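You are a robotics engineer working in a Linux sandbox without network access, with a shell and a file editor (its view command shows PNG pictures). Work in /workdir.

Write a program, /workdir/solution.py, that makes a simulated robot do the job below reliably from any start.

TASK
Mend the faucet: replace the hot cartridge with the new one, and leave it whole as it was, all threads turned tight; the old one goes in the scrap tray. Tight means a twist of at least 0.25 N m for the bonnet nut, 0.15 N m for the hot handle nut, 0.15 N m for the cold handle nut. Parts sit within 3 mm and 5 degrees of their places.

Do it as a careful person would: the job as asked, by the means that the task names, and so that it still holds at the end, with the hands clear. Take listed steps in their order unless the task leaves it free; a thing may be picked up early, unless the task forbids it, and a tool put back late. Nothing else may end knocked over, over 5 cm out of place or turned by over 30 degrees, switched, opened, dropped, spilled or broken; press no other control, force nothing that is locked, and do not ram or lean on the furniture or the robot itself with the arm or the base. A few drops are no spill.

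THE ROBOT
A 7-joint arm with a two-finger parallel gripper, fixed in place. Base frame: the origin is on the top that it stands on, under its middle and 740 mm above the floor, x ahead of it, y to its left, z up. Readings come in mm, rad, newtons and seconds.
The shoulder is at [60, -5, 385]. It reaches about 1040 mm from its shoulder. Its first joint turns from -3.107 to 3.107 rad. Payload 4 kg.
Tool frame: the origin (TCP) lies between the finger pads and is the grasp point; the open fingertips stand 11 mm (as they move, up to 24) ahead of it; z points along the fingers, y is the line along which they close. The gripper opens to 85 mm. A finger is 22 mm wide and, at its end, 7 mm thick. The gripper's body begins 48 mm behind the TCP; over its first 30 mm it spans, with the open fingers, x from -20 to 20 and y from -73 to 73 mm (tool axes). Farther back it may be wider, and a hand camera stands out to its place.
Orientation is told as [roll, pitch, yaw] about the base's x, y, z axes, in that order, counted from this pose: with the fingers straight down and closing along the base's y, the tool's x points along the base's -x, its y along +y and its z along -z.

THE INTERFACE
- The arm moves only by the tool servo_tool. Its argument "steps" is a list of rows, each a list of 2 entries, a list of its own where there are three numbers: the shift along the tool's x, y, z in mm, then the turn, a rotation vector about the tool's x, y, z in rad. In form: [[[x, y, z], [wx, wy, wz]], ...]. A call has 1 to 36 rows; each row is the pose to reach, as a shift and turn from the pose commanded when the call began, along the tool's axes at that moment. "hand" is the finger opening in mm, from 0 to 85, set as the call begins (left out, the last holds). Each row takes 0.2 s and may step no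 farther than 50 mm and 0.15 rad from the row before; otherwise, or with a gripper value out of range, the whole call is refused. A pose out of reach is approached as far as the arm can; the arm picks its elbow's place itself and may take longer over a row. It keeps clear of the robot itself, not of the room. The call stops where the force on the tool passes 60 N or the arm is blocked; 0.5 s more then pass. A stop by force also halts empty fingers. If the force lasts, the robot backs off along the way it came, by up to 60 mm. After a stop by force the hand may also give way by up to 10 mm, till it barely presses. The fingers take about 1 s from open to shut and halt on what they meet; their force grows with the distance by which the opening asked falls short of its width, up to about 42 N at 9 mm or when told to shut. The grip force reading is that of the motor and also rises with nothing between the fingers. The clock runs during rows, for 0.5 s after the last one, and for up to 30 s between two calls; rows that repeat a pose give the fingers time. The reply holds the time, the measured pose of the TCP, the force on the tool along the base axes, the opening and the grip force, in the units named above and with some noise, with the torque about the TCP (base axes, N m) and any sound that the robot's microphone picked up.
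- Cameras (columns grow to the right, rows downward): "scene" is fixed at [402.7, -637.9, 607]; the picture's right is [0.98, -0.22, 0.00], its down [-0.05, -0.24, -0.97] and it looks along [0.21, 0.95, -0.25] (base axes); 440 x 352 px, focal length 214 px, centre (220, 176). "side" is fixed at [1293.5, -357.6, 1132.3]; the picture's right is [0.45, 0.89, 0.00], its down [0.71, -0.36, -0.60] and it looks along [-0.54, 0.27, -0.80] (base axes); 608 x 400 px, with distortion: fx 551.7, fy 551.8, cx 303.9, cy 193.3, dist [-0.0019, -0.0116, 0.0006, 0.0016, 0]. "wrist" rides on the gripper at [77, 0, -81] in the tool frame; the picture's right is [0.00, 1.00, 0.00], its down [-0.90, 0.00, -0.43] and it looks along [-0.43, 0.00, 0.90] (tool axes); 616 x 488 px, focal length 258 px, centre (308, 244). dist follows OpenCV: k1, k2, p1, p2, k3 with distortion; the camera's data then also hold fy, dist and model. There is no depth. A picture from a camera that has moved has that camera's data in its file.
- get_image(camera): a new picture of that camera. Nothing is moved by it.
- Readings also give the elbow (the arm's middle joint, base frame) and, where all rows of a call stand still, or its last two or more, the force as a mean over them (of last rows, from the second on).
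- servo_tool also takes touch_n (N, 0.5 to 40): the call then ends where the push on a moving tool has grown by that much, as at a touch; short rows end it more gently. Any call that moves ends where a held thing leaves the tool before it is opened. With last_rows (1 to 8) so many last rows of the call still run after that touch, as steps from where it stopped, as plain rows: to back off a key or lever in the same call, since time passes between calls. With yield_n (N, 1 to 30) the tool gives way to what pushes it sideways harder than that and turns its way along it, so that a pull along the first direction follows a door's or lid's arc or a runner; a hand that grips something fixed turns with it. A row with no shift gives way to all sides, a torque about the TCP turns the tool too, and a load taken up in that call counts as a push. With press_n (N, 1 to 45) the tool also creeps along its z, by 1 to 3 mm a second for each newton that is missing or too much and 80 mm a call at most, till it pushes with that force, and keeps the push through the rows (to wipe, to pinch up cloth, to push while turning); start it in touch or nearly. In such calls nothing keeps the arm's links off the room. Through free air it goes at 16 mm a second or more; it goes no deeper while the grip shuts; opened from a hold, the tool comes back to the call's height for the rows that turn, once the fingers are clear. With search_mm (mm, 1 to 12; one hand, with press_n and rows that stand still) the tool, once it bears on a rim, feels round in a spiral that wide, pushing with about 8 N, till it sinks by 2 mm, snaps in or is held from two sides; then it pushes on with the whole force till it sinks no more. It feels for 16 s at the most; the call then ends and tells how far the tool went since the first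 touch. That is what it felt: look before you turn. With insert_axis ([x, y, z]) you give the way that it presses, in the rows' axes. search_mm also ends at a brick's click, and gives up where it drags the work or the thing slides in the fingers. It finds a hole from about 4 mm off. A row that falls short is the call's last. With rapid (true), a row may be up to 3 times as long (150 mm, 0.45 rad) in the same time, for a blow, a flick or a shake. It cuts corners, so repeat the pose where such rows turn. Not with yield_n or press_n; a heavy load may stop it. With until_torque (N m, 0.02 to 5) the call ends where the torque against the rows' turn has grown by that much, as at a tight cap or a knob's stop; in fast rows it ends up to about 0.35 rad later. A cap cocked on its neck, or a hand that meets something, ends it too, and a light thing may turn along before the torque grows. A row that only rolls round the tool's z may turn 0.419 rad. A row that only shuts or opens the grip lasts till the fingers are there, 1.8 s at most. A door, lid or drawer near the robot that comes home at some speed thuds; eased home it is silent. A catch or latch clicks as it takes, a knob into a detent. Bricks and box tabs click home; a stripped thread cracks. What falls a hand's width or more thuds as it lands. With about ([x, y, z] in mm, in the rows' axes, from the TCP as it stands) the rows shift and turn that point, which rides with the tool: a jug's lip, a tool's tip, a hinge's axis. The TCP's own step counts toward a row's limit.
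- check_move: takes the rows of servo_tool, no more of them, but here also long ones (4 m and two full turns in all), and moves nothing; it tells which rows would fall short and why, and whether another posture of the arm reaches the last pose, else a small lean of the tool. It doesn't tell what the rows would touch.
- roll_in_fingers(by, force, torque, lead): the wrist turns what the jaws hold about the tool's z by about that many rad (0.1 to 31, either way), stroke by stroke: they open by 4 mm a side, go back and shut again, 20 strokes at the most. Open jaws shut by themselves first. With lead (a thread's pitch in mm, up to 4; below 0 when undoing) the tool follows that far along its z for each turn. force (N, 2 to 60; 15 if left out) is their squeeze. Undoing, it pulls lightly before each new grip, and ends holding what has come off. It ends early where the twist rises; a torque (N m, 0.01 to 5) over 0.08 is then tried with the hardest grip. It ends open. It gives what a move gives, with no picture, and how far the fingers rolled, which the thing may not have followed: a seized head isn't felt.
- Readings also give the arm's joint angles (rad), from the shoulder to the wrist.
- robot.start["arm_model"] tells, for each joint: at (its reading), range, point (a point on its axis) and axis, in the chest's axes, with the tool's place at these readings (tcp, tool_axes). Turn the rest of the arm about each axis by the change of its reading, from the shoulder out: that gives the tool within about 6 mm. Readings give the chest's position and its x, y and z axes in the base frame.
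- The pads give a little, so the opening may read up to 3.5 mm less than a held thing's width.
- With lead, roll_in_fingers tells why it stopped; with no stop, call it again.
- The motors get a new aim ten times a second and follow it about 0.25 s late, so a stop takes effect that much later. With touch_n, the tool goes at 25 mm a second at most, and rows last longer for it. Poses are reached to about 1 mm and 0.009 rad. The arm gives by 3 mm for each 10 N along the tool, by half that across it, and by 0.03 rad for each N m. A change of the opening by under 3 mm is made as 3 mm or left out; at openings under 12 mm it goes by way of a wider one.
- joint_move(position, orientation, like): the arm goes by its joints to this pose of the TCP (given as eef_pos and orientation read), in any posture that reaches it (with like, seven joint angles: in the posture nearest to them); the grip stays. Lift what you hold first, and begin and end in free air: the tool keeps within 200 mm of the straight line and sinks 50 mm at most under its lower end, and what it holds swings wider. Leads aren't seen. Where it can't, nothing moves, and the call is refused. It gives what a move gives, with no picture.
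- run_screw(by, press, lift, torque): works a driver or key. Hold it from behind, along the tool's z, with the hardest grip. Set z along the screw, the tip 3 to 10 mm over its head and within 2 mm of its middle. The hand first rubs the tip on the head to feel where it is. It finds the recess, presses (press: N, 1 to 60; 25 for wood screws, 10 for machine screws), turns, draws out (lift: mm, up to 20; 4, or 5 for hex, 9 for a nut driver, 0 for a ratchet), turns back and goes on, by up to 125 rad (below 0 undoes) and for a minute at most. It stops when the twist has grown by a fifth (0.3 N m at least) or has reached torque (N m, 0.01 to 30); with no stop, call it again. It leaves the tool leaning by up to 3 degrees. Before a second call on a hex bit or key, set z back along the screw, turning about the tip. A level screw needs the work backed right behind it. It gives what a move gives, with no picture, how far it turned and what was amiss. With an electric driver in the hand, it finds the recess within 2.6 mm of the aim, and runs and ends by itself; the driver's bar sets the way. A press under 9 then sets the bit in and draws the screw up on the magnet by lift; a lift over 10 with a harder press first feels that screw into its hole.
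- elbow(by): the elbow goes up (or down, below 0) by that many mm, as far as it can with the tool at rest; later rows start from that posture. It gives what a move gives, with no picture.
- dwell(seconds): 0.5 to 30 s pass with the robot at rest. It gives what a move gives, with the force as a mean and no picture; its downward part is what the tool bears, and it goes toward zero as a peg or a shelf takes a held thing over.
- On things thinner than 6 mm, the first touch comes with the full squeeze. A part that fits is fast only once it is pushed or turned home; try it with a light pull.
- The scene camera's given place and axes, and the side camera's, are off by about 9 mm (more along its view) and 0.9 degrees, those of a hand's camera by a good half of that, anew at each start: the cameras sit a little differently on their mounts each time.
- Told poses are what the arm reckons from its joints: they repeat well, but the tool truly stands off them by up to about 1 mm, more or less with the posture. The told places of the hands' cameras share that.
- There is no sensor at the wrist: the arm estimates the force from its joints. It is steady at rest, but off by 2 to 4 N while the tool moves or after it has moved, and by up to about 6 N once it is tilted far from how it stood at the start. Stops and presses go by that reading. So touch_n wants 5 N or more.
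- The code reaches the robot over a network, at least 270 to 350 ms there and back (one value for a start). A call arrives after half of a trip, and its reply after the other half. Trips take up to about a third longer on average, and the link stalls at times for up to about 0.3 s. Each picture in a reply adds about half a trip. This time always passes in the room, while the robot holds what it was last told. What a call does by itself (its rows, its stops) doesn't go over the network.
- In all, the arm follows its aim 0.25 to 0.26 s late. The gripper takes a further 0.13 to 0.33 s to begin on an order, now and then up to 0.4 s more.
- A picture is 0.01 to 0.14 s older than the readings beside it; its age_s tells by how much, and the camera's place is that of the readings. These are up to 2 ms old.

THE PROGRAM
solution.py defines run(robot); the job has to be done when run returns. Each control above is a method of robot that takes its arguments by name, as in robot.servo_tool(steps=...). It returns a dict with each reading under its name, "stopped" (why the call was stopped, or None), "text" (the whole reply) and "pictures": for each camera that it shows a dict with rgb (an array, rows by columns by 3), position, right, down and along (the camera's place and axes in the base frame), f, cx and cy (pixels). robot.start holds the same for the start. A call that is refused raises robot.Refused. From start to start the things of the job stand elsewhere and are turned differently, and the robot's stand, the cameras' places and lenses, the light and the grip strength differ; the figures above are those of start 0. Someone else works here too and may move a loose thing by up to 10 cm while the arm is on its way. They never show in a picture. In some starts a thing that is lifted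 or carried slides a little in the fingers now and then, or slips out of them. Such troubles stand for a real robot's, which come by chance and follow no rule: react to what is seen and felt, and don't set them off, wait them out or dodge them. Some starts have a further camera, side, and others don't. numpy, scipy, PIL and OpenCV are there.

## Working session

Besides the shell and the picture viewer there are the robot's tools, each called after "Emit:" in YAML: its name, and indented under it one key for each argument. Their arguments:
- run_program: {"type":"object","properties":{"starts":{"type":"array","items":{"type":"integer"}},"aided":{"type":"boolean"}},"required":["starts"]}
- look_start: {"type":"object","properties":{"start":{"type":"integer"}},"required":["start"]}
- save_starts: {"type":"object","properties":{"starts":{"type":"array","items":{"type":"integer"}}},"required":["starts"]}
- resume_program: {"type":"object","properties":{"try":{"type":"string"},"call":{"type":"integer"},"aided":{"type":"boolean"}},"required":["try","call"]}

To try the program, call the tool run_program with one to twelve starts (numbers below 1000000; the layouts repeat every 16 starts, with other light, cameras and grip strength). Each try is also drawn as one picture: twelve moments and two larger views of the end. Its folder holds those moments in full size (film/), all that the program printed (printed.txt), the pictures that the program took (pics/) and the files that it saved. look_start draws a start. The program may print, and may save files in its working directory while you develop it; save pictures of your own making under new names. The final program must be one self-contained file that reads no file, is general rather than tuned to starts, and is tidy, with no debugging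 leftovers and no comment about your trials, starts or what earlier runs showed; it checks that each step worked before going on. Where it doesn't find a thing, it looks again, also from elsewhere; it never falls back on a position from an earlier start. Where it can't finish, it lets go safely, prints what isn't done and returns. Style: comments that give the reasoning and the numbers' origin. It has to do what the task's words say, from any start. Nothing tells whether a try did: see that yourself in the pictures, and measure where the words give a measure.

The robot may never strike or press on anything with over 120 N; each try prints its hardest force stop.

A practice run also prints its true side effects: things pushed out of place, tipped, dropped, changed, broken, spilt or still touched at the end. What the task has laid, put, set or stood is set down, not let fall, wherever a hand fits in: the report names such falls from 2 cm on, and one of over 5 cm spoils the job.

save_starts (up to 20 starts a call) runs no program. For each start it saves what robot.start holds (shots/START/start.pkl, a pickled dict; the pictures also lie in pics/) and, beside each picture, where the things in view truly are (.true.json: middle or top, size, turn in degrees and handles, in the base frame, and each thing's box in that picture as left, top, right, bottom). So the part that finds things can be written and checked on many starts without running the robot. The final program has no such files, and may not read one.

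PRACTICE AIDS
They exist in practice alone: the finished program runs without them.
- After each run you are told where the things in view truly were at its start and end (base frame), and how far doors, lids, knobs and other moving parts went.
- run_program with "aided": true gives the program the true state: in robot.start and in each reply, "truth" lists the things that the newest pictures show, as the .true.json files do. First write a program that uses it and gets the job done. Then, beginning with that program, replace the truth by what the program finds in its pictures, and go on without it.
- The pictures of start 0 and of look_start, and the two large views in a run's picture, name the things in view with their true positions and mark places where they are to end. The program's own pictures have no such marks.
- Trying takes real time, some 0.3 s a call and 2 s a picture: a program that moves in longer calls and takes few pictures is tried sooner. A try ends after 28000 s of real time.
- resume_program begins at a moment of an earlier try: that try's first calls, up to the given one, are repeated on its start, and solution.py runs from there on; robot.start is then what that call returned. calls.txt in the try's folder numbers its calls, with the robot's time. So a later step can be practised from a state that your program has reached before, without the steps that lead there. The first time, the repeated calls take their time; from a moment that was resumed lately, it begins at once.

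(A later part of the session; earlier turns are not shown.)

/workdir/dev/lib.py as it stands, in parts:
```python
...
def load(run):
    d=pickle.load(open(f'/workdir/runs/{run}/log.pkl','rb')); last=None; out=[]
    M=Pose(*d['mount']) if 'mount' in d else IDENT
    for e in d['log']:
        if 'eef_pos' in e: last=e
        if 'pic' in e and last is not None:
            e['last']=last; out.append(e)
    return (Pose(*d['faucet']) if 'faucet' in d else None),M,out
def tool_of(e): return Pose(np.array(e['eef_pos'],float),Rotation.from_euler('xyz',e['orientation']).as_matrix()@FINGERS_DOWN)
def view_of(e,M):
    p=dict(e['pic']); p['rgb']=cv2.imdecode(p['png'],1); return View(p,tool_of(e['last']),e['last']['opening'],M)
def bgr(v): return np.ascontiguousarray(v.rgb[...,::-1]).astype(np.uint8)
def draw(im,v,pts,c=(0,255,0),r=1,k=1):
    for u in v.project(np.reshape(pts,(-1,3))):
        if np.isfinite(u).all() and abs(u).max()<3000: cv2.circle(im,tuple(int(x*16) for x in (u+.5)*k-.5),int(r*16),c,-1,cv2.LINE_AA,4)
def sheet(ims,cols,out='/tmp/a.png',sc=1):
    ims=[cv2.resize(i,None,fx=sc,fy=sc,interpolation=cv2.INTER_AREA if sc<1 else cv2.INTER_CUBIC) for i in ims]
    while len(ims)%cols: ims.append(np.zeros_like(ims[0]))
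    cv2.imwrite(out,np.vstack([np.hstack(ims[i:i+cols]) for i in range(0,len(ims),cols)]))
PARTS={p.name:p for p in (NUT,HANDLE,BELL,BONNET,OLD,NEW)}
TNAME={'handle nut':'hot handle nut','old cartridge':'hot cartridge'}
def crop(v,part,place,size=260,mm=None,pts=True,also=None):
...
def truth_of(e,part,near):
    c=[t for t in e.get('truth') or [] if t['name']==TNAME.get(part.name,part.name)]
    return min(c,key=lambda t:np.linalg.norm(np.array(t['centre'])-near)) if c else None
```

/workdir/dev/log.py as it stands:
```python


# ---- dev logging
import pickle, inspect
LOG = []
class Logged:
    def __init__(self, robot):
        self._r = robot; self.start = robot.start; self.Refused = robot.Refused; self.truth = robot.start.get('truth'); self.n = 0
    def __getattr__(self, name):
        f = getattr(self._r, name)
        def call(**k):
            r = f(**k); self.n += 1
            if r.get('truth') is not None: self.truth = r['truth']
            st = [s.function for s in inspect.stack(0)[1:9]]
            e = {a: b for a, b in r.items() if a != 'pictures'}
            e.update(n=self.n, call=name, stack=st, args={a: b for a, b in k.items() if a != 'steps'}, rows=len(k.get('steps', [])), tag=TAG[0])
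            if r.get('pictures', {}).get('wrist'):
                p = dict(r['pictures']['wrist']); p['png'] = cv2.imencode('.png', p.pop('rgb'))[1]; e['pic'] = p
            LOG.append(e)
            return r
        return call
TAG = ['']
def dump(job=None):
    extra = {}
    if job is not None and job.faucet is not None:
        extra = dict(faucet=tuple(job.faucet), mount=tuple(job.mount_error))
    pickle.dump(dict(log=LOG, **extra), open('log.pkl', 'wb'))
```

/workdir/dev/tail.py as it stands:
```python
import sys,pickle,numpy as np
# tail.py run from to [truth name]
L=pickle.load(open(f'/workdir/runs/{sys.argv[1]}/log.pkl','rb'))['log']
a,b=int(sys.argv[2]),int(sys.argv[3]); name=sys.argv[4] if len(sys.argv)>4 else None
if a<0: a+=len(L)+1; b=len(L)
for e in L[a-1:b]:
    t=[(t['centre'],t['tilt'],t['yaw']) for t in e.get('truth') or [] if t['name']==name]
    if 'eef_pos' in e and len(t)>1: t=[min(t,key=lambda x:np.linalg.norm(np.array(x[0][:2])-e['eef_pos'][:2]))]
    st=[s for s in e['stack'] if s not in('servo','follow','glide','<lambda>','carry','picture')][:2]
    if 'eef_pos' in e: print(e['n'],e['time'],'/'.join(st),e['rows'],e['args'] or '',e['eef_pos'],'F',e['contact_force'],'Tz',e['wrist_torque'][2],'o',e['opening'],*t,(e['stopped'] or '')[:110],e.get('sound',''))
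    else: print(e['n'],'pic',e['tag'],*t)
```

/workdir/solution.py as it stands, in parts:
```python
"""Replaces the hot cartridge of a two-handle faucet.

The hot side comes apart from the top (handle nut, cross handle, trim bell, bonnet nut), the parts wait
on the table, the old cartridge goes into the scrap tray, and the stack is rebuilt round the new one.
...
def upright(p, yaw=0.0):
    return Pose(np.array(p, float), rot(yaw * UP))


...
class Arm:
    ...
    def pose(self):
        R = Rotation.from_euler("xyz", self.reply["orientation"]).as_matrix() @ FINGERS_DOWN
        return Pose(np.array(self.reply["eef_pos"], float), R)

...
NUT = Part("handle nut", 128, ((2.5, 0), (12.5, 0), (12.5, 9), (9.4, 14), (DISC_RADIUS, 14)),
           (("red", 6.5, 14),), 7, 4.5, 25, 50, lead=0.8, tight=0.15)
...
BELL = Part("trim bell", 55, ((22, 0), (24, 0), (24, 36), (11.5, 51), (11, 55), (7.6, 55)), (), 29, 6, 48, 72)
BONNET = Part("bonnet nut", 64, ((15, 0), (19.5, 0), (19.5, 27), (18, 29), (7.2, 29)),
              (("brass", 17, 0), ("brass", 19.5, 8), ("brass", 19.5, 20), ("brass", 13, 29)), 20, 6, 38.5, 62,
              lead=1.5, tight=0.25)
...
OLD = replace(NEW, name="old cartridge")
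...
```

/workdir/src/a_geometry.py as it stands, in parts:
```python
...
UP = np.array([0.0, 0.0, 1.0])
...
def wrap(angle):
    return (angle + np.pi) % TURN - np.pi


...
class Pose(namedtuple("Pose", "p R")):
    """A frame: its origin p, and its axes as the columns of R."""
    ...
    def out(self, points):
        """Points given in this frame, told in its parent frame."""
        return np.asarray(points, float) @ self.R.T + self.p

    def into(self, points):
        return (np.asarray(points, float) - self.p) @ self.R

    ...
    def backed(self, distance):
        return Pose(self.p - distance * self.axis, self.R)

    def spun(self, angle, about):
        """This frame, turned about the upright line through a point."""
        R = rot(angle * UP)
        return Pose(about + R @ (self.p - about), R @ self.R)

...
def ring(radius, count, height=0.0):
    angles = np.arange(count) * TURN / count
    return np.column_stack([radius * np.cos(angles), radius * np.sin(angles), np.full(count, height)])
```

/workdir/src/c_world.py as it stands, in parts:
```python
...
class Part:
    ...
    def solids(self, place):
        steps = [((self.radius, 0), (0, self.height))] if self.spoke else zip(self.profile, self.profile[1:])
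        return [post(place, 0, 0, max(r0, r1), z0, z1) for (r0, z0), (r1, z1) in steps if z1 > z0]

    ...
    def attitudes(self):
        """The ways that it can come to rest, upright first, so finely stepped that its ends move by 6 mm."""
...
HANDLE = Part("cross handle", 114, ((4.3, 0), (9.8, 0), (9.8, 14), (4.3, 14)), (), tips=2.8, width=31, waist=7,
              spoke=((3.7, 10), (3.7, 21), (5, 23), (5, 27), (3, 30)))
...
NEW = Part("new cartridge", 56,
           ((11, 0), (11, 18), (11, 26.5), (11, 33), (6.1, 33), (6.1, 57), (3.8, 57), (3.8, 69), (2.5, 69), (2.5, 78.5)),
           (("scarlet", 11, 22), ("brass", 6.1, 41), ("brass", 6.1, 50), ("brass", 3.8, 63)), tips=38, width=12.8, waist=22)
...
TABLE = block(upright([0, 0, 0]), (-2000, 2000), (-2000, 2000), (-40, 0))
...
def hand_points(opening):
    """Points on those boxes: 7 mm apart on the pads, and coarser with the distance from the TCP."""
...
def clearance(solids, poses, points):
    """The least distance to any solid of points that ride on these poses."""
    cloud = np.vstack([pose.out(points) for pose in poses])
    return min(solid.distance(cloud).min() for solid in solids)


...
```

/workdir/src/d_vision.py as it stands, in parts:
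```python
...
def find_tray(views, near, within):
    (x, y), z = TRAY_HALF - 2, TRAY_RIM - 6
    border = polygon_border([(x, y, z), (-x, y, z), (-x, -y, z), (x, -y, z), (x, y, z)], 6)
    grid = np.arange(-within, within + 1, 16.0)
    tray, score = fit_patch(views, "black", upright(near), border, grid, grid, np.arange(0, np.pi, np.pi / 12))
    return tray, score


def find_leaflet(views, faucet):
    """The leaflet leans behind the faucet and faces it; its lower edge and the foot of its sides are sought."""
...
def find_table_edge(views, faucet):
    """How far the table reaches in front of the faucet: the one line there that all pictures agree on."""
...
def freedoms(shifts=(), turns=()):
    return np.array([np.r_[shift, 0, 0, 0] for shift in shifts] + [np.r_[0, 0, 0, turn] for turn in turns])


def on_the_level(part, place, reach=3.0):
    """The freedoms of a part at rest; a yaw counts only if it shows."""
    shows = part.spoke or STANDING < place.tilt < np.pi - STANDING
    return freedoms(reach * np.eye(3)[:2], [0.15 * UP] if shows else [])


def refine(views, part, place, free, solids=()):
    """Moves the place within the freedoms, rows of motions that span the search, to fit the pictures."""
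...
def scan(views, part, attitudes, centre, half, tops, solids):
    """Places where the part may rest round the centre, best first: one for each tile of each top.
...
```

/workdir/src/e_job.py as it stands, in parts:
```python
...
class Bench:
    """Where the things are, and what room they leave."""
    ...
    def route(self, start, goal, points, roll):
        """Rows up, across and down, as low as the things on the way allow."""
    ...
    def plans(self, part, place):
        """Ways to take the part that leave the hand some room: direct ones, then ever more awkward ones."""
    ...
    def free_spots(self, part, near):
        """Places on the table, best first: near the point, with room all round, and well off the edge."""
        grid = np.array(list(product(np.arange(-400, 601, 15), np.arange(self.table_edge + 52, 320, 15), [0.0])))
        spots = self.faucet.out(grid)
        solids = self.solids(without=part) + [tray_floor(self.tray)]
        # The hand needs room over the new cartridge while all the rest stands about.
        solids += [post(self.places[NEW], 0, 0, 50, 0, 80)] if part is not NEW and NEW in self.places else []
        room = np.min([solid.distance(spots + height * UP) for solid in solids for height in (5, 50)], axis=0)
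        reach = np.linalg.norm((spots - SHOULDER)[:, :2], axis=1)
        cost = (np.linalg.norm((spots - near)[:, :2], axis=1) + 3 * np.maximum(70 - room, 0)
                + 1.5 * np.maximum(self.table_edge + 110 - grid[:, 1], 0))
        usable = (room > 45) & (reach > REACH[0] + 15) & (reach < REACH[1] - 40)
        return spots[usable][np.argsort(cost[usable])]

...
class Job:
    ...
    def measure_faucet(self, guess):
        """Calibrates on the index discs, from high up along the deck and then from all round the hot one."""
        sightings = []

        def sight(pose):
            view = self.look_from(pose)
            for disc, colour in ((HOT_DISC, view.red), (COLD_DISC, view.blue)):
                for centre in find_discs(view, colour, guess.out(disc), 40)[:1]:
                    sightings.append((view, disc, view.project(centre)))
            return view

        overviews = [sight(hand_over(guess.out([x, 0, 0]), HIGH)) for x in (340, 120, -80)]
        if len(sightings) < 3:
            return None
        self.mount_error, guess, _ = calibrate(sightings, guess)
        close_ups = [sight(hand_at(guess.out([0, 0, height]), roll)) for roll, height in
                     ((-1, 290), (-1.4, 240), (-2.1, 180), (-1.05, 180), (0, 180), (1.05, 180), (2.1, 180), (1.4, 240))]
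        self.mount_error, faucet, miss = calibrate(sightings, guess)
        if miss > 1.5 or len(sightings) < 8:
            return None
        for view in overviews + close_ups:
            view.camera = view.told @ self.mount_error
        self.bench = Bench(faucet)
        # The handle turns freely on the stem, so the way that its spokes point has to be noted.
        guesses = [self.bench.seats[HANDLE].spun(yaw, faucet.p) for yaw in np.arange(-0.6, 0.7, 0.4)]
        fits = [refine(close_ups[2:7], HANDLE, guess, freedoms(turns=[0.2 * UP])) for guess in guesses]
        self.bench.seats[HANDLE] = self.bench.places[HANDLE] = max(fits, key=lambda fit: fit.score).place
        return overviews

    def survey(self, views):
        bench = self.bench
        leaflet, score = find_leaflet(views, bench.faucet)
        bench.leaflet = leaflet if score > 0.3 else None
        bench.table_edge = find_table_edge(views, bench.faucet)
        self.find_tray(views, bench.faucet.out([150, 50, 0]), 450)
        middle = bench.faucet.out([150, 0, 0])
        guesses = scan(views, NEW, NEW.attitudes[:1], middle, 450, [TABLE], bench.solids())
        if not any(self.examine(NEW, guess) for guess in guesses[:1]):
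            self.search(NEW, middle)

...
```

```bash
        """Where a picture from here shows the part, within 20 mm of its noted place; or None."""
        view, place = self.look(), self.bench.places[part]
        shifts = level_grid(np.zeros(3), 20, 2.0).reshape(-1, 3)
        best = shifts[Sketch(view, part, place).score(freedoms(shifts), 1).argmax()]
        fit = self.recognise(part, [view], [place, place.shifted(best)])
        if fit.shown < 0.3:
            return place
        return fit.place if fit.agreement > MATCH else None

    # -- taking and leaving

    def hover(self, pose, grip):
        self.arm.grip(grip.opening)
        self.travel(pulled_into_reach(pose.backed(grip.way_in)))

    def go_round(self, pose, grip):
        """From above the part to the pose, with the open fingers round it."""
        self.arm.settle(pulled_into_reach(pose.backed(grip.way_in - 4)))
        if self.arm.feel(pose, 8, 4):
            raise Mishap("the fingers met something on their way to it")

    def close_on(self, width):
        self.arm.grip(0)
        if abs(self.arm.opening - width) > 5:
            raise Mishap(f"the fingers closed to {self.arm.opening:.0f} mm, not to {width:.0f}")

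    def carry(self, grip, rest):
        self.grip, self.rest, self.arm.loaded = grip, rest, True
        del self.bench.places[grip.part]

    def let_go(self):
        grip, self.grip, self.arm.loaded = self.grip, None, False
        self.bench.places[grip.part] = self.arm.pose @ grip.held
        self.arm.grip(grip.opening)
        self.arm.line(pulled_into_reach(self.arm.aim.backed(grip.way_in)), 10)

    def approach(self, part, suits):
        """Comes to rest just over the part, wherever it has got to, and returns the plan for taking it."""
        places = self.bench.places
        for _ in range(5):
            plan = next(filter(suits, self.bench.plans(part, places[part])), None)
            if plan is None:
                raise Failure(f"the hand cannot get at the {part.name}")
            self.hover(plan.pose, plan.grip)
            if self.bench.on_valve(places[part]):
                return plan
            before, found = places[part], self.track(part)
            if found is None:
                self.search(part, before.out(part.middle))
                continue
            places[part] = found
            if np.linalg.norm(found.out(part.points) - before.out(part.points), axis=1).max() < 5:
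                return plan._replace(pose=found @ plan.grip.held.inverse())
        raise Mishap("it was never where it had been seen")

    def take(self, part, suits=bool):
        """Picks the part up as it lies; True if it is then held upright and squarely."""
        place = self.bench.places[part]
        if self.bench.on_valve(place) and part.lead:
            self.unscrew(part)
            self.lift_off()
            return True
        plan = self.approach(part, suits)
        self.go_round(plan.pose, plan.grip)
        self.close_on(plan.grip.width)
        # The pads have brought the part to their middle; a picture tells where it sits along them.
        tool, place = self.arm.pose, self.bench.places[part]
        place = place.shifted(-tool.into(place.out(part.middle))[1] * tool.R[:, 1])
        if not self.bench.on_valve(place):
            free = freedoms([2 * np.cross(tool.R[:, 1], UP)], [0.08 * UP] if part.spoke else [])
            fit = refine([self.look()], part, place, free)
            place = fit.place if fit.agreement > MATCH else place
        self.carry(plan.grip._replace(held=tool.inverse() @ place), rot(swing(place.axis, plan.rest[:, 2])) @ place.R)
        self.lift_off()
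        return plan.direct and place.tilt < STANDING

    def lift_off(self):
        start, place = self.arm.aim, self.arm.aim @ self.grip.held
        if self.bench.on_valve(place):
            # Slowly at first: the cartridge's seals hold it, and a cover has little play on the stem.
            rise = self.entry(self.grip.part) + 14 - place.p[2]
            first, last = (leaned_into_reach(start.raised(height)) for height in (min(rise, 18), rise))
            self.arm.glide(straight(start, first, 3) + straight(first, last, 8))
        else:
            self.arm.glide(self.bench.way_out(start, self.grip))

    @staticmethod
    def entry(part):
        """The height that its foot passes as it leaves the valve: the stem's top, or the bore's."""
        return STEM_TOP if part in COVERS else BORE_TOP

    def set_down(self, pose):
        self.travel(pulled_into_reach(pose.raised(25)))
        self.arm.settle(pulled_into_reach(pose.raised(18)))
        # A part that has slid in the fingers touches early, but not by the height of another thing.
        if not self.arm.feel(leaned_into_reach(pose.raised(-10))) or self.arm.pose.p[2] > pose.p[2] + 13:
            raise Mishap("it did not come to rest where it should")
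        level = (pose @ self.grip.held).p[2]
        self.grip = self.grip._replace(held=self.arm.pose.inverse() @ (self.arm.pose @ self.grip.held).raised(
            level - (self.arm.pose @ self.grip.held).p[2]))
        self.let_go()

    def park(self):
        self.set_down(self.bench.parking(self.grip, self.rest, self.arm.aim.p))

    # -- the threads

    def on_thread(self, part, place, roll):
        return grip_on(part, place, facing(place.p, roll))

    def regrip(self, part, roll, raised):
        """Lets the threaded part be, rolls the wrist back and grips it again."""
        self.arm.grip(part.width + 9)
        self.arm.stroke(self.arm.roll - roll)
        self.arm.settle(self.on_thread(part, self.bench.seats[part].raised(raised), roll)[0])
        self.close_on(part.width)

    def unscrew(self, part):
        """Turns until the thread is run out and a light pull lifts the part."""
        seat = self.bench.seats[part]
        pose, grip = self.on_thread(part, seat, -STROKE_ROLL)
        self.hover(pose.raised(self.bench.places[part].p[2] - seat.p[2]), grip)
        self.go_round(pose, grip)
        self.close_on(part.width)
        for turned in 2 * STROKE_ROLL * np.arange(1, 12):
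            self.arm.stroke(-2 * STROKE_ROLL, part.lead)
            raised, pose = part.lead * min(turned / TURN, THREAD_TURNS), self.arm.aim
            if turned > THREAD_TURNS * TURN:
                if not self.arm.feel(leaned_into_reach(pose.raised(6)), 8, 1.5):
                    place = seat.raised(raised).spun(turned, seat.p)
                    return self.carry(grip._replace(held=pose.inverse() @ place), place.R)
                self.arm.line(pose)
            self.regrip(part, -STROKE_ROLL, raised)
        raise Failure(f"the {part.name} does not come off")

    def screw_on(self, part):
        """Quick strokes to just short of the seat; the rest is left to the twist."""
        left = (THREAD_TURNS - 0.15) * TURN
        while True:
            angle = min(self.arm.roll + STROKE_ROLL, left)
            self.arm.stroke(angle, part.lead)
            left -= angle
            if left < 0.01:
                return
            self.regrip(part, STROKE_ROLL, part.lead * left / TURN)

    def twist_home(self, part, place, angle):
        """Tightens until the nut twice running stands more than its twist; less more if the pads slip."""
        stood = 0
        for margin in (1.6, 1.6, 1.6, 1.2, 1.2, 1.2):
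            pose, grip = self.on_thread(part, place, 1.0)
            self.arm.grip(part.width + 9)
            self.arm.stroke(self.arm.roll - 1.0)
            self.arm.settle(pose)
            stood = stood + 1 if self.arm.twist(angle, margin * part.tight, part.lead) else 0
            if stood == 2:
                break
        self.arm.line(pulled_into_reach(self.arm.aim.backed(grip.way_in)), 10)
        if stood < 2:
            raise Mishap("it did not get tight")

    # -- putting on

    def measure_grip(self):
        """Corrects the grip by a picture; returns how far the part has slid."""
        return 0.0

    def put_on(self, part):
        """Lowers the held part over the stem, or into the valve, until it bears."""
        place = self.bench.seats[part].raised(part.lead * THREAD_TURNS)
        rise = self.entry(part) - place.p[2]
        self.travel(leaned_into_reach(self.bench.stance(self.grip, place)[0].raised(rise + 14)))
        self.measure_grip()
        pose, _ = self.bench.stance(self.grip, place)
        self.arm.settle(leaned_into_reach(pose.raised(rise + 6)))
        self.arm.feel(leaned_into_reach(pose.raised(-6)), 6, 2.5)
        gap = self.arm.pose.p[2] - pose.p[2]
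        if part is NEW:
            self.arm.press(30, **({"search_mm": 4} if gap > rise - 3 else {}))
        elif gap > 3:
            self.arm.press(8, search_mm=4)
        if self.arm.pose.p[2] - pose.p[2] > (10 if part is NEW else 6):
            raise Mishap("it did not go on")

    def press_home(self):
        """Pushes on the stem with the shut fingers; their height then tells whether the cartridge is home."""
        self.arm.grip(0)
        above = self.arm.aim
        self.arm.feel(leaned_into_reach(above.raised(-20)))
        self.arm.press(40)
        top = self.arm.pose.out([0, 0, tip_lead(0)])[2]
        self.arm.line(above, 10)
        if abs(top - STEM_TOP) > 2.5:
            raise Mishap(f"its stem ends {top - STEM_TOP:.1f} mm from where it should")

    def check_seat(self, part):
        """The part is on the stem, so one picture tells its height."""
        seat = self.bench.seats[part]
        fit = refine([self.look()], part, seat, freedoms([5 * UP], [0.15 * UP] if part.spoke else []))
        if fit.agreement < MATCH or abs(fit.place.p[2] - seat.p[2]) > 2.5 or abs(wrap(fit.place.yaw - seat.yaw)) > 0.06:
            raise Mishap("it does not sit in its place")

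    # -- the steps

    def take_off(self, part):
        while self.bench.places[part].out(part.points)[:, 2].min() > TRAY_RIM:
            self.take(part)
            self.park()

    def scrap(self, part):
        bench = self.bench
        if bench.in_tray(part):
            return
        self.take(part, lambda plan: bench.tray_stance(plan.grip, plan.rest))
        for _ in range(3):
            pose, before = bench.tray_stance(self.grip, self.rest), bench.tray
            if pose is None:
                break
            self.find_tray([self.look_from(pulled_into_reach(pose.raised(70)))], before.p, 130)
            if np.linalg.norm(bench.tray.p - before.p) < 8:
                return self.set_down(bench.tray_stance(self.grip, self.rest) or pose)
        raise Mishap("the tray was not where it had been seen")

    def fit(self, part):
        for _ in range(6):
            if self.take(part):
                break
            self.park()
        else:
            raise Failure(f"the {part.name} could not be gripped squarely")
        self.put_on(part)
        if part.lead:
            self.grip, self.arm.loaded = None, False
            self.bench.places[part] = self.bench.seats[part]
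            self.screw_on(part)
            self.twist_home(part, self.bench.seats[part], 4.0)
        else:
            self.let_go()
            self.bench.places[part] = self.bench.seats[part]
        if part is NEW:
            self.press_home()
        else:
            self.check_seat(part)

    def check_cold(self):
        place = self.bench.faucet @ upright([VALVE_SPACING, 0, NUT.seat])
        pose, grip = self.on_thread(NUT, place, 1.0)
        self.hover(pose, grip)
        self.go_round(pose, grip)
        self.twist_home(NUT, place, 0.4)

    def recover(self, part):
        """Parks the part if it is still in the hand, or else finds it again."""
        self.arm.wait(2)
        if self.grip and self.arm.opening > 3:
            self.lift_off()
            return self.park()
        near = self.bench.places[part].p if part in self.bench.places else self.arm.pose.p
        self.grip, self.arm.loaded = None, False
        self.arm.grip(min(self.arm.opening + 20, 85))
        self.arm.line(pulled_into_reach(self.arm.aim.backed(45)), 10)
        self.search(part, near)

    def persist(self, step, part):
        for attempt in range(8):
            try:
                if attempt:
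                    self.recover(part)
                return step(part)
            except Mishap as mishap:
                print(f"{part.name}: {mishap}")
        raise Failure(f"the {part.name} could not be handled in eight attempts")

    def mend(self):
        self.survey(self.find_faucet())
        for part in COVERS:
            self.persist(self.take_off, part)
        self.persist(self.scrap, OLD)
        for part in (NEW,) + COVERS[::-1]:
            self.persist(self.fit, part)
        self.check_cold()
        self.travel(hand_over(self.bench.faucet.out([100, 0, 0]), HIGH))
E
sed -i 's/^STEM_TOP = 135.0/BORE_TOP, STEM_TOP = 78.0, 135.0/' src/c_world.py
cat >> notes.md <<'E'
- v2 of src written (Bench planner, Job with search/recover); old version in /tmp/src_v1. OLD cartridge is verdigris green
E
python3 -c "exec(open('/workdir/dev/lib.py').read()); print('ok')"
```

```text
ok
```

```bash
cd /workdir && cat > /tmp/v.py <<'E'
exec(open('/workdir/dev/lib.py').read())
import time
for run in ['017_start0','018_start1','018_start9','018_start2','018_start10','018_start11','018_start4']:
    F,M,E=load(run)
    views=[view_of(e,M) for e in E if 'measure_faucet' in e['stack']]
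    b=Bench(F); t0=time.time()
    b.leaflet,s1=find_leaflet(views[:3],F); b.tray,s2=find_tray(views[:3],F.out([150,50,0]),450); b.table_edge=find_table_edge(views[:3],F); t1=time.time()
    g=scan(views[:3],NEW,NEW.attitudes[:1],F.out([150,0,0]),450,[TABLE],b.solids()); t2=time.time()
    t=[truth_of(e,NEW,F.p) for e in E[:12]]; t=[x for x in t if x][0]
    d=[np.linalg.norm(p.p[:2]-t['centre'][:2]) for p in g]
    fits=[refine(views[:3],NEW,p,on_the_level(NEW,p),b.solids()) for p in g[:4]]
    gs=[b.seats[HANDLE].spun(yaw,F.p) for yaw in np.arange(-0.6,0.7,0.4)]
    hf=max([refine(views[4:9],HANDLE,x,freedoms(turns=[0.2*UP])) for x in gs],key=lambda f:f.score)
    print(run,round(s1,2),round(s2,2),b.table_edge,'t',round(t1-t0,1),round(t2-t1,1),'rank',np.argmin(d),round(min(d),1),[(round(f.score),round(f.agreement,2)) for f in fits],'handle',np.degrees(wrap(hf.place.yaw-F.yaw)).round(1),round(hf.agreement,2))
E
python3 /tmp/v.py
```

```text
017_start0 0.67 0.97 -159.0 t 0.4 4.3 rank 0 0.9 [(315, np.float64(0.45)), (133, np.float64(0.31)), (146, np.float64(0.15)), (46, np.float64(0.07))] handle -0.2 0.21
018_start1 0.85 0.77 -160.0 t 0.4 4.2 rank 0 2.1 [(217, np.float64(0.36)), (117, np.float64(0.13)), (96, np.float64(0.24)), (91, np.float64(0.11))] handle 0.6 0.2
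018_start9 0.99 0.99 -159.0 t 0.4 3.8 rank 0 2.2 [(242, np.float64(0.26)), (129, np.float64(0.12)), (136, np.float64(0.15)), (146, np.float64(0.15))] handle 1.6 0.18
018_start2 0.66 1.0 -160.0 t 0.4 4.1 rank 2 2.6 [(131, np.float64(0.15)), (133, np.float64(0.14)), (215, np.float64(0.3)), (131, np.float64(0.15))] handle 0.2 0.2
018_start10 0.63 0.83 -161.0 t 0.4 3.7 rank 0 1.2 [(228, np.float64(0.31)), (111, np.float64(0.12)), (84, np.float64(0.1)), (79, np.float64(0.23))] handle 0.9 0.2
018_start11 0.74 0.94 -160.0 t 0.4 4.0 rank 0 1.4 [(301, np.float64(0.36)), (104, np.float64(0.26)), (157, np.float64(0.16)), (157, np.float64(0.16))] handle 1.1 0.21
018_start4 0.67 0.75 -161.0 t 0.4 4.3 rank 0 3.7 [(388, np.float64(0.39)), (388, np.float64(0.39)), (94, np.float64(0.37)), (230, np.float64(0.23))] handle -0.3 0.25
```

```bash
cd /workdir && python3 - <<'E'
def sub(path, old, new, count=1):
    s=open(path).read()
    assert old in s, (path, old[:60])
    open(path,'w').write(s.replace(old,new,count))
sub('src/e_job.py','''        fits = [refine(close_ups[2:7], HANDLE, guess, freedoms(turns=[0.2 * UP])) for guess in guesses]
        self.bench.seats[HANDLE] = self.bench.places[HANDLE] = max(fits, key=lambda fit: fit.score).place
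''','''        fit = max((refine(close_ups[1:], HANDLE, guess, freedoms([UP], [0.2 * UP]), NUT.solids(self.bench.seats[NUT]))
                   for guess in guesses), key=lambda fit: fit.score)
        self.bench.seats[HANDLE] = self.bench.places[HANDLE] = upright(guesses[0].p, fit.place.yaw)
''')
sub('src/e_job.py','''        if not any(self.examine(NEW, guess) for guess in guesses[:1]):
''','''        if not self.examine(NEW, self.recognise(NEW, views, guesses[:10]).place):
''')
E
cat > dev/dev.py <<'E'
NAMES={NUT:'hot handle nut',HANDLE:'cross handle',BELL:'trim bell',BONNET:'bonnet nut',OLD:'hot cartridge',NEW:'new cartridge'}
import time as _time
VERBOSE=False
def r1(x): return np.round(np.asarray(x,float),1).tolist()
class Dev(Job):
    def truth(self,part,near):
        c=[t for t in self.arm.robot.truth or [] if t['name']==NAMES[part]]
        return min(c,key=lambda t:np.linalg.norm(np.array(t['centre'])-near)) if c else None
    def off(self,part,place):
        mid=place.out(part.middle); t=self.truth(part,mid)
        if t is None: return None
        return np.array(t['centre'])-mid,t['tilt'],t['yaw']
    def say(self,tag,part,place,always=False,extra=''):
        o=self.off(part,place)
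        LOG[-1].setdefault('notes',[]).append((tag,part.name,tuple(place),extra))
        if o is None:
            if always: print(' ',self.arm.robot.n,tag,part.name,r1(place.out(part.middle)),'tilt',round(np.degrees(place.tilt)),extra)
            return
        if always or VERBOSE or np.linalg.norm(o[0])>2.2 or abs(o[1]-np.degrees(place.tilt))>3:
            print(' ',self.arm.robot.n,tag,part.name,'off',r1(o[0]),'tilt',o[1],'vs',round(np.degrees(place.tilt)),extra)
    def look(self):
        v=super().look()
        LOG[-1].update(places={p.name:tuple(x) for p,x in self.bench.places.items()} if self.bench else {},
                       grip=(self.grip.part.name,tuple(self.grip.held),self.grip.width) if self.grip else None)
        return v
    def recognise(self,part,views,guesses):
        fit=super().recognise(part,views,guesses); self.last=fit
        LOG[-1].setdefault('fits',[]).append((part.name,len(views),tuple(fit.place),*fit[1:]))
        return fit
    def track(self,part):
        p=super().track(part); f=self.last
        self.say('track' if p else 'TRACK LOST',part,f.place,p is None or f.agreement<0.33,f'agree {f.agreement:.2f} shown {f.shown:.2f}')
        return p
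    def examine(self,part,guess):
        ok=super().examine(part,guess); f=self.last
        self.say('examine' if ok else 'EXAMINE NO',part,self.bench.places.get(part,f.place),True,f'agree {f.agreement:.2f} score {f.score:.0f}')
        return ok
    def put_on(self,part):
        super().put_on(part)
        gap=(self.arm.pose@self.grip.held).p[2]-part.seat-part.lead*4
        if abs(gap)>1.5: print(' ',self.arm.robot.n,'on',part.name,round(gap,1))
    def measure_grip(self):
        r=super().measure_grip()
        if 'pic' not in LOG[-1]: self.look()
        self.say('in hand',self.grip.part,self.arm.pose@self.grip.held,extra=r)
        return r
    def let_go(self):
        part=self.grip.part; super().let_go()
        if self.arm.robot.truth: self.look(); self.say('left',part,self.bench.places[part])
    def persist(self,step,part):
        super().persist(step,part)
        if VERBOSE: print(self.arm.robot.n,step.__name__,part.name,'done',round(_time.process_time()))
def finish(job,what):
    try:
        what(); print('DONE',job.arm.robot.n,'cpu',round(_time.process_time()))
    except Failure as e:
        print('FAIL',job.arm.robot.n,e); job.look()
    finally: dump(job)
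E
python3 - <<'E'
s=open('/workdir/dev/log.py').read()
s=s[:s.index('def dump')]+'''def dump(job=None):
    extra = {}
    if job is not None and job.bench is not None:
        b = job.bench
        extra = dict(faucet=tuple(b.faucet), mount=tuple(job.mount_error), tray=b.tray and tuple(b.tray), leaflet=b.leaflet and tuple(b.leaflet), edge=b.table_edge, handle=tuple(b.seats[HANDLE]))
    pickle.dump(dict(log=LOG, **extra), open('log.pkl', 'wb'))
'''
open('/workdir/dev/log.py','w').write(s)
E
cat > dev/t5.py <<'E'
def run(robot):
    job=Dev(Logged(robot)); finish(job,job.mend)
E
cat > dev/mk.sh <<'E'
#!/bin/sh
cd /workdir && cat src/*.py dev/log.py dev/dev.py dev/$1.py > solution.py && python3 -m py_compile solution.py && echo built $1
E
chmod +x dev/mk.sh; dev/mk.sh t5
```

```text
built t5
```

Emit:
run_program:
  starts: [3,5]
  aided: true

```text
start 3: the program ran to its end; ended at 915 s after 346 calls; force stops 1, the hardest at 75 N; side effects: none; picture: runs/020_start3/film.png
truly, at the start (base frame, mm): new cartridge middle [710.0, -22.0, 40.0], turned 145.0 degrees; trim bell middle [399.0, 40.0, 83.0], turned 0.0 degrees; cross handle middle [399.0, 40.0, 121.0], turned 0.0 degrees; trim bell middle [601.0, 40.0, 83.0], turned 0.0 degrees; cross handle middle [601.0, 40.0, 121.0], turned 0.0 degrees; hot handle nut middle [399.0, 40.0, 135.0], turned 0.0 degrees; cold handle nut middle [601.0, 40.0, 135.0], turned 0.0 degrees; scrap tray inside top [814.0, 170.0, 4.0], turned 2.0 degrees; scrap tray middle [814.0, 170.0, 14.0], turned 2.0 degrees
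truly, at the end (base frame, mm): new cartridge middle [399.0, 40.0, 95.0], turned 141.0 degrees; trim bell middle [399.0, 40.0, 83.0], turned 0.0 degrees; cross handle middle [399.0, 39.0, 121.0], turned 0.0 degrees; trim bell middle [601.0, 40.0, 83.0], turned 0.0 degrees; cross handle middle [601.0, 40.0, 121.0], turned 0.0 degrees; hot handle nut middle [399.0, 40.0, 135.0], turned -60.0 degrees; cold handle nut middle [601.0, 40.0, 135.0], turned -6.0 degrees; hot cartridge middle [781.0, 142.0, 44.0], turned 0.0 degrees; scrap tray inside top [814.0, 170.0, 4.0], turned 2.0 degrees
  31 examine new cartridge off [-0.6, 0.9, 0.8] tilt 0 vs 0 agree 0.52 score 496
bonnet nut: the arm was stopped in free air: stopped in row 8: the force on the tool passed its limit at 75 N (the readings are from after the stop); the commanded pose is now the measured one
  191 examine bonnet nut off [-0.7, -0.1, 0.5] tilt 0 vs 0 agree 0.65 score 572
  205 on bonnet nut 3.3
DONE 346 cpu 45

start 5: the program ran to its end; ended at 1199 s after 420 calls; force stops 0; side effects: none; picture: runs/020_start5/film.png
truly, at the start (base frame, mm): new cartridge middle [803.0, -104.0, 40.0], turned -135.0 degrees; trim bell middle [349.0, -10.0, 83.0], turned 0.0 degrees; cross handle middle [349.0, -10.0, 121.0], turned 0.0 degrees; trim bell middle [551.0, -10.0, 83.0], turned 0.0 degrees; cross handle middle [551.0, -10.0, 121.0], turned 0.0 degrees; hot handle nut middle [349.0, -10.0, 135.0], turned 0.0 degrees; cold handle nut middle [551.0, -10.0, 135.0], turned 0.0 degrees; scrap tray inside top [723.0, 80.0, 4.0], turned -10.0 degrees
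truly, at the end (base frame, mm): new cartridge middle [350.0, -10.0, 95.0], turned -135.0 degrees; trim bell middle [349.0, -10.0, 83.0], turned 0.0 degrees; cross handle middle [349.0, -10.0, 121.0], turned 3.0 degrees; trim bell middle [551.0, -10.0, 83.0], turned 0.0 degrees; cross handle middle [551.0, -10.0, 121.0], turned 0.0 degrees; hot handle nut middle [349.0, -10.0, 135.0], turned -35.0 degrees; cold handle nut middle [551.0, -10.0, 135.0], turned -1.0 degrees; hot cartridge middle [726.0, 77.0, 44.0], turned 7.0 degrees; scrap tray inside top [723.0, 80.0, 4.0], turned -10.0 degrees; scrap tray middle [723.0, 80.0, 14.0], turned -10.0 degrees
  30 EXAMINE NO new cartridge off [119.8, -119.6, 29.0] tilt 0 vs 90 agree 0.06 score 53
  42 EXAMINE NO new cartridge off [149.6, -149.9, 25.0] tilt 0 vs 90 agree 0.18 score 146
  54 EXAMINE NO new cartridge off [189.9, -116.5, 29.0] tilt 0 vs 90 agree 0.18 score 167
  66 EXAMINE NO new cartridge off [276.0, -50.3, -24.0] tilt 0 vs 90 agree 0.14 score 93
  78 EXAMINE NO new cartridge off [235.4, -135.5, -24.0] tilt 0 vs 90 agree 0.13 score 127
  90 EXAMINE NO new cartridge off [57.9, -123.9, 29.0] tilt 0 vs 90 agree 0.19 score 95
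  102 examine new cartridge off [-0.3, 0.8, 0.8] tilt 0 vs 0 agree 0.58 score 558
cross handle: it slipped out of the fingers
  168 examine cross handle off [0.1, -0.0, 0.0] tilt 0 vs 0 agree 0.50 score 430
DONE 420 cpu 275
```

```bash
cd /workdir
python3 dev/tail.py 020_start3 170 207 'bonnet nut' | cut -c1-250
```

```text
170 pic  ([359.0, 233.0, 15.0], 0, 11.0)
171 413.5 grip/press_home 1 {'hand': 0.0} [399.8, 39.1, 159.3] F [-0.2, -0.2, 1.5] Tz -0.24 o 0.0 ([359.0, 233.0, 15.0], 0, 11.0)  
172 415.1 feel/press_home 12 {'touch_n': 6.0} [400.1, 39.2, 159.1] F [0.2, -0.5, 2.1] Tz -0.15 o 0.0 ([359.0, 233.0, 15.0], 0, 11.0) stopped in row 3: the force on the tool changed by as much as was asked; the commanded pose now lies on the ro 
173 418.9 press/press_home 15 {'press_n': 40} [400.2, 39.2, 158.7] F [-7.8, -1.9, 38.8] Tz -0.15 o 0.0 ([359.0, 233.0, 15.0], 0, 11.0)  
174 420.3 line/press_home 2  [400.2, 39.2, 158.7] F [-7.8, -1.9, 38.8] Tz -0.15 o 0.0 ([359.0, 233.0, 15.0], 0, 11.0)  
175 423.7 grip/hover 1 {'hand': 62.0} [400.4, 39.0, 159.2] F [0.0, -0.5, 1.8] Tz -0.1 o 62.3 ([359.0, 233.0, 15.0], 0, 11.0)  
176 426.4 travel/hover 20  [394.1, 78.5, 144.2] F [2.6, -5.3, -0.8] Tz 0.1 o 68.8 ([359.0, 233.0, 15.0], 0, 11.0) stopped in row 8: the force on the tool passed its limit at 75 N (the readings are from after the stop); the c 
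177 429.4 wait/recover 0 {'seconds': 2} [393.7, 79.2, 143.9] F [0.9, -2.0, 1.0] Tz -0.02 o 71.4 ([359.0, 233.0, 15.0], 0, 11.0)  
178 431.1 grip/recover 1 {'hand': 85.0} [393.7, 79.2, 143.9] F [0.3, -0.7, 1.6] Tz -0.04 o 85.1 ([359.0, 233.0, 15.0], 0, 11.0)  
179 433.3 line/recover 6  [394.9, 81.9, 189.2] F [0.6, 0.8, 2.0] Tz -0.24 o 85.1 ([359.0, 233.0, 15.0], 0, 11.0)  
180 436.8 travel/look_from 13  [366.3, 226.7, 195.0] F [0.4, -0.9, 1.2] Tz -0.01 o 85.1 ([359.0, 233.0, 15.0], 0, 11.0)  
181 pic  ([359.0, 233.0, 15.0], 0, 11.0)
182 441.7 travel/look_from 16  [367.5, 239.4, 195.4] F [-0.9, 0.0, 1.5] Tz -0.05 o 85.1 ([359.0, 233.0, 15.0], 0, 11.0)  
183 pic  ([359.0, 233.0, 15.0], 0, 11.0)
184 446.4 travel/look_from 16  [355.2, 242.2, 195.1] F [1.0, 0.2, 1.9] Tz -0.08 o 85.1 ([359.0, 233.0, 15.0], 0, 11.0)  
185 pic  ([359.0, 233.0, 15.0], 0, 11.0)
186 460.0 travel/look_from 10  [371.3, 211.9, 99.8] F [0.0, 0.4, 2.5] Tz -0.08 o 85.1 ([359.0, 233.0, 15.0], 0, 11.0)  
187 pic  ([359.0, 233.0, 15.0], 0, 11.0)
188 464.9 travel/look_from 16  [339.9, 218.3, 99.8] F [-0.8, 0.9, 0.9] Tz -0.15 o 85.1 ([359.0, 233.0, 15.0], 0, 11.0)  
189 pic  ([359.0, 233.0, 15.0], 0, 11.0)
190 469.6 travel/look_from 16  [341.7, 250.1, 99.8] F [0.1, -1.3, 1.9] Tz -0.08 o 85.1 ([359.0, 233.0, 15.0], 0, 11.0)  
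191 pic  ([359.0, 233.0, 15.0], 0, 11.0)
192 472.9 grip/hover 1 {'hand': 62.0} [341.7, 250.1, 99.9] F [0.0, -1.3, 1.9] Tz -0.08 o 62.3 ([359.0, 233.0, 15.0], 0, 11.0)  
193 477.3 travel/hover 17  [360.1, 233.3, 63.6] F [-0.3, -0.3, 1.9] Tz -0.06 o 62.3 ([359.0, 233.0, 15.0], 0, 11.0)  
194 pic  ([359.0, 233.0, 15.0], 0, 11.0)
195 479.3 line/settle 2  [360.1, 233.6, 59.1] F [-0.1, 0.3, 1.9] Tz -0.01 o 62.3 ([359.0, 233.0, 15.0], 0, 11.0)  
196 481.6 feel/go_round 7 {'touch_n': 8} [359.4, 233.8, 36.2] F [-0.1, -0.1, 2.2] Tz 0.0 o 62.3 ([359.0, 233.0, 15.0], 0, 11.0)  
197 483.6 grip/close_on 1 {'hand': 0.0} [359.5, 233.9, 36.5] F [-0.2, -0.1, 2.5] Tz 0.0 o 38.8 ([359.0, 233.0, 15.0], 0, 11.0)  
198 pic  ([359.0, 233.0, 15.0], 0, 11.0)
199 488.9 lift_off/take 10  [359.7, 233.6, 99.6] F [0.6, -0.6, 0.8] Tz -0.37 o 38.8 ([359.0, 233.0, 77.0], 0, 11.0)  
200 494.0 travel/put_on 18  [399.4, 39.4, 184.8] F [-0.1, 0.4, 0.4] Tz -0.18 o 38.8 ([398.0, 39.0, 163.0], 0, -4.0)  
201 pic  ([398.0, 39.0, 163.0], 0, -4.0)
202 496.3 line/settle 2  [398.9, 40.0, 177.7] F [-0.9, -0.3, 1.4] Tz -0.04 o 38.8 ([398.0, 40.0, 155.0], 0, -4.0)  
203 501.6 feel/put_on 22 {'touch_n': 6} [400.1, 40.0, 124.9] F [-0.7, -1.0, 5.8] Tz -0.03 o 38.8 ([399.0, 40.0, 103.0], 0, -4.0)  
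204 503.0 feel/put_on 10 {'touch_n': 6} [400.4, 40.1, 124.7] F [0.1, -0.1, 2.5] Tz -0.1 o 38.8 ([399.0, 40.0, 103.0], 0, -4.0) stopped in row 2: the force on the tool changed by as much as was asked; the commanded pose now lies on the ro 
205 508.0 press/put_on 15 {'press_n': 8, 'search_mm': 4} [397.6, 41.2, 109.8] F [0.3, -0.7, 0.7] Tz -0.23 o 38.8 ([397.0, 41.0, 88.0], 1, -4.0) stopped in row 15: it sank and bears again, or is held from two sides; the commanded pose is now the measu
206 510.6 stroke/screw_on 7  [397.7, 41.5, 109.6] F [0.7, -0.9, 2.1] Tz -0.2 o 38.8 ([398.0, 42.0, 88.0], 1, -153.0)  
207 512.1 grip/regrip 1 {'hand': 47.5} [397.5, 41.2, 109.6] F [-0.9, -0.4, 2.2] Tz -0.22 o 47.9 ([399.0, 40.0, 84.0], 0, -151.0)  
```

```bash
cd /workdir && rm -f /tmp/a.png; cat > /tmp/v.py <<'E'
exec(open('/workdir/dev/lib.py').read())
F,M,E=load('020_start5')
views=[view_of(e,M) for e in E if 'measure_faucet' in e['stack']]
ims=[]
for v in views[:3]:
    im=bgr(v); draw(im,v,ring(25,20,40)+[803,-104,0]); ims.append(im)
sheet(ims,3)
print(F.into([803,-104,0]))
E
python3 /tmp/v.py
```

```text
[454.47270051 -92.64338549   0.        ]
```

View /tmp/a.png

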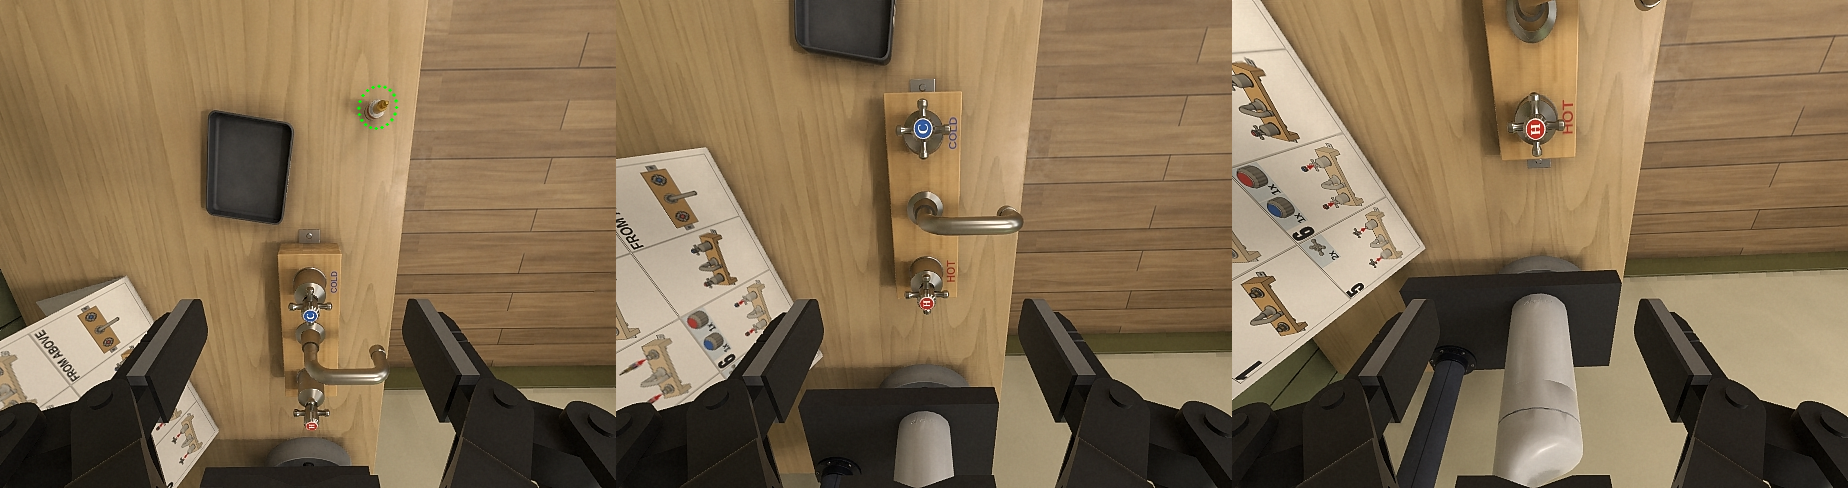

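```bash
cd /workdir && python3 dev/tail.py 020_start3 162 170 'new cartridge' | cut -c1-280; cat > /tmp/v.py <<'E'
exec(open('/workdir/dev/lib.py').read())
d=pickle.load(open('/workdir/runs/020_start3/log.pkl','rb')); L=d['log']
for n in (167,168,173,174,175,176): print(n,L[n-1]['text'][:150].split('time:')[0],'...',L[n-1]['text'].split('chest axes')[1][60:300],L[n-1]['orientation'],L[n-1]['joint angles'])
b=Bench(Pose(*d['faucet'])); b.tray=Pose(*d['tray']); b.leaflet=Pose(*d['leaflet']); b.table_edge=d['edge']
b.places={PARTS[k]:Pose(*v) for k,v in L[169]['places'].items()}; b.places[NEW]=b.seats[NEW]
plan=next(b.plans(BONNET,b.places[BONNET])); start=tool_of(L[174])
rows=b.route(start,plan.pose.backed(plan.grip.way_in),hand_points(62),L[174]['joint angles'][6])
for r in rows: print(r.p.round(),round(r.yaw,2),round(clearance(b.solids(),[r],hand_points(62)),1))
E
python3 /tmp/v.py
```

```text
162 395.2 travel/put_on 22  [469.0, 33.9, 245.2] F [-0.3, 0.2, 0.5] Tz 0.01 o 12.9 ([469.0, 34.0, 222.0], 0, 145.0)  
163 398.1 travel/put_on 10  [399.2, 39.2, 153.9] F [-0.3, -0.1, 0.6] Tz 0.03 o 12.9 ([399.0, 39.0, 131.0], 0, 145.0)  
164 pic  ([399.0, 39.0, 131.0], 0, 145.0)
165 400.4 line/settle 2  [400.3, 40.0, 146.9] F [-0.1, -0.5, 0.9] Tz -0.11 o 12.9 ([400.0, 40.0, 124.0], 0, 145.0)  
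166 402.9 feel/put_on 15 {'touch_n': 6} [399.7, 39.6, 132.2] F [-0.1, -0.2, 1.5] Tz -0.21 o 12.9 ([399.0, 40.0, 110.0], 0, 145.0) stopped in row 8: the force on the tool changed by as much as was asked; the commanded pose now lies on the ro 
167 406.8 press/put_on 15 {'press_n': 30} [399.8, 40.0, 118.1] F [-5.9, -0.8, 27.5] Tz 0.09 o 12.9 ([400.0, 40.0, 96.0], 0, 145.0)  
168 408.7 grip/let_go 1 {'hand': 37.0} [399.8, 39.9, 118.0] F [-0.6, 0.1, 2.0] Tz 0.12 o 36.9 ([400.0, 40.0, 96.0], 0, 145.0)  
169 411.0 line/let_go 7  [400.0, 39.1, 159.6] F [-0.2, -0.3, 1.6] Tz -0.24 o 36.9 ([400.0, 40.0, 96.0], 0, 145.0)  
170 pic  ([400.0, 40.0, 96.0], 0, 145.0)
167  ...  [-0.002, 0.0, 3.142] [0.089, 0.623, -0.03, 2.204, 0.051, 0.312, -0.162]
168  ...  [-0.002, 0.0, 3.142] [0.089, 0.623, -0.031, 2.204, 0.051, 0.314, -0.162]
173  ... , 1.0]] [-0.004, 0.002, 3.141] [0.075, 0.515, -0.044, 2.182, 0.042, 0.443, -0.152]
174  ... , 1.0]] [-0.004, 0.002, 3.141] [0.075, 0.515, -0.044, 2.182, 0.042, 0.443, -0.152]
175  ...  [-0.002, -0.002, 3.142] [0.077, 0.513, -0.042, 2.178, 0.042, 0.452, -0.152]
176  ... 
stops so far: 1, the hardest at 75 N
stopped in row 8: the force on the tool passed its limit at 75 N (the readings are from after the stop); the commanded pose is now the measured one [0.049, -0.031, -2.89] [0.248, 0.565, -0.03, 2.157, 0.145, 0.456, -0.152]
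[400.  39. 163.] 0.0 29.7
[400.  39. 163.] 0.0 29.7
[401.  56. 163.] 0.03 16.1
[401.  74. 163.] 0.1 10.6
[401.  92. 163.] 0.17 14.3
[399. 110. 163.] 0.25 29.0
[396. 128. 163.] 0.32 44.3
[392. 146. 163.] 0.39 61.0
[388. 163. 163.] 0.46 76.7
[382. 181. 163.] 0.53 91.2
[376. 199. 163.] 0.6 107.1
[368. 216. 163.] 0.68 114.4
[360. 233. 163.] 0.75 98.9
[360. 233. 147.] 0.75 91.4
[360. 233. 130.] 0.75 83.3
[360. 233. 113.] 0.75 67.2
[360. 233.  97.] 0.75 50.9
[360. 233.  80.] 0.75 34.9
[360. 233.  63.] 0.75 20.0
```

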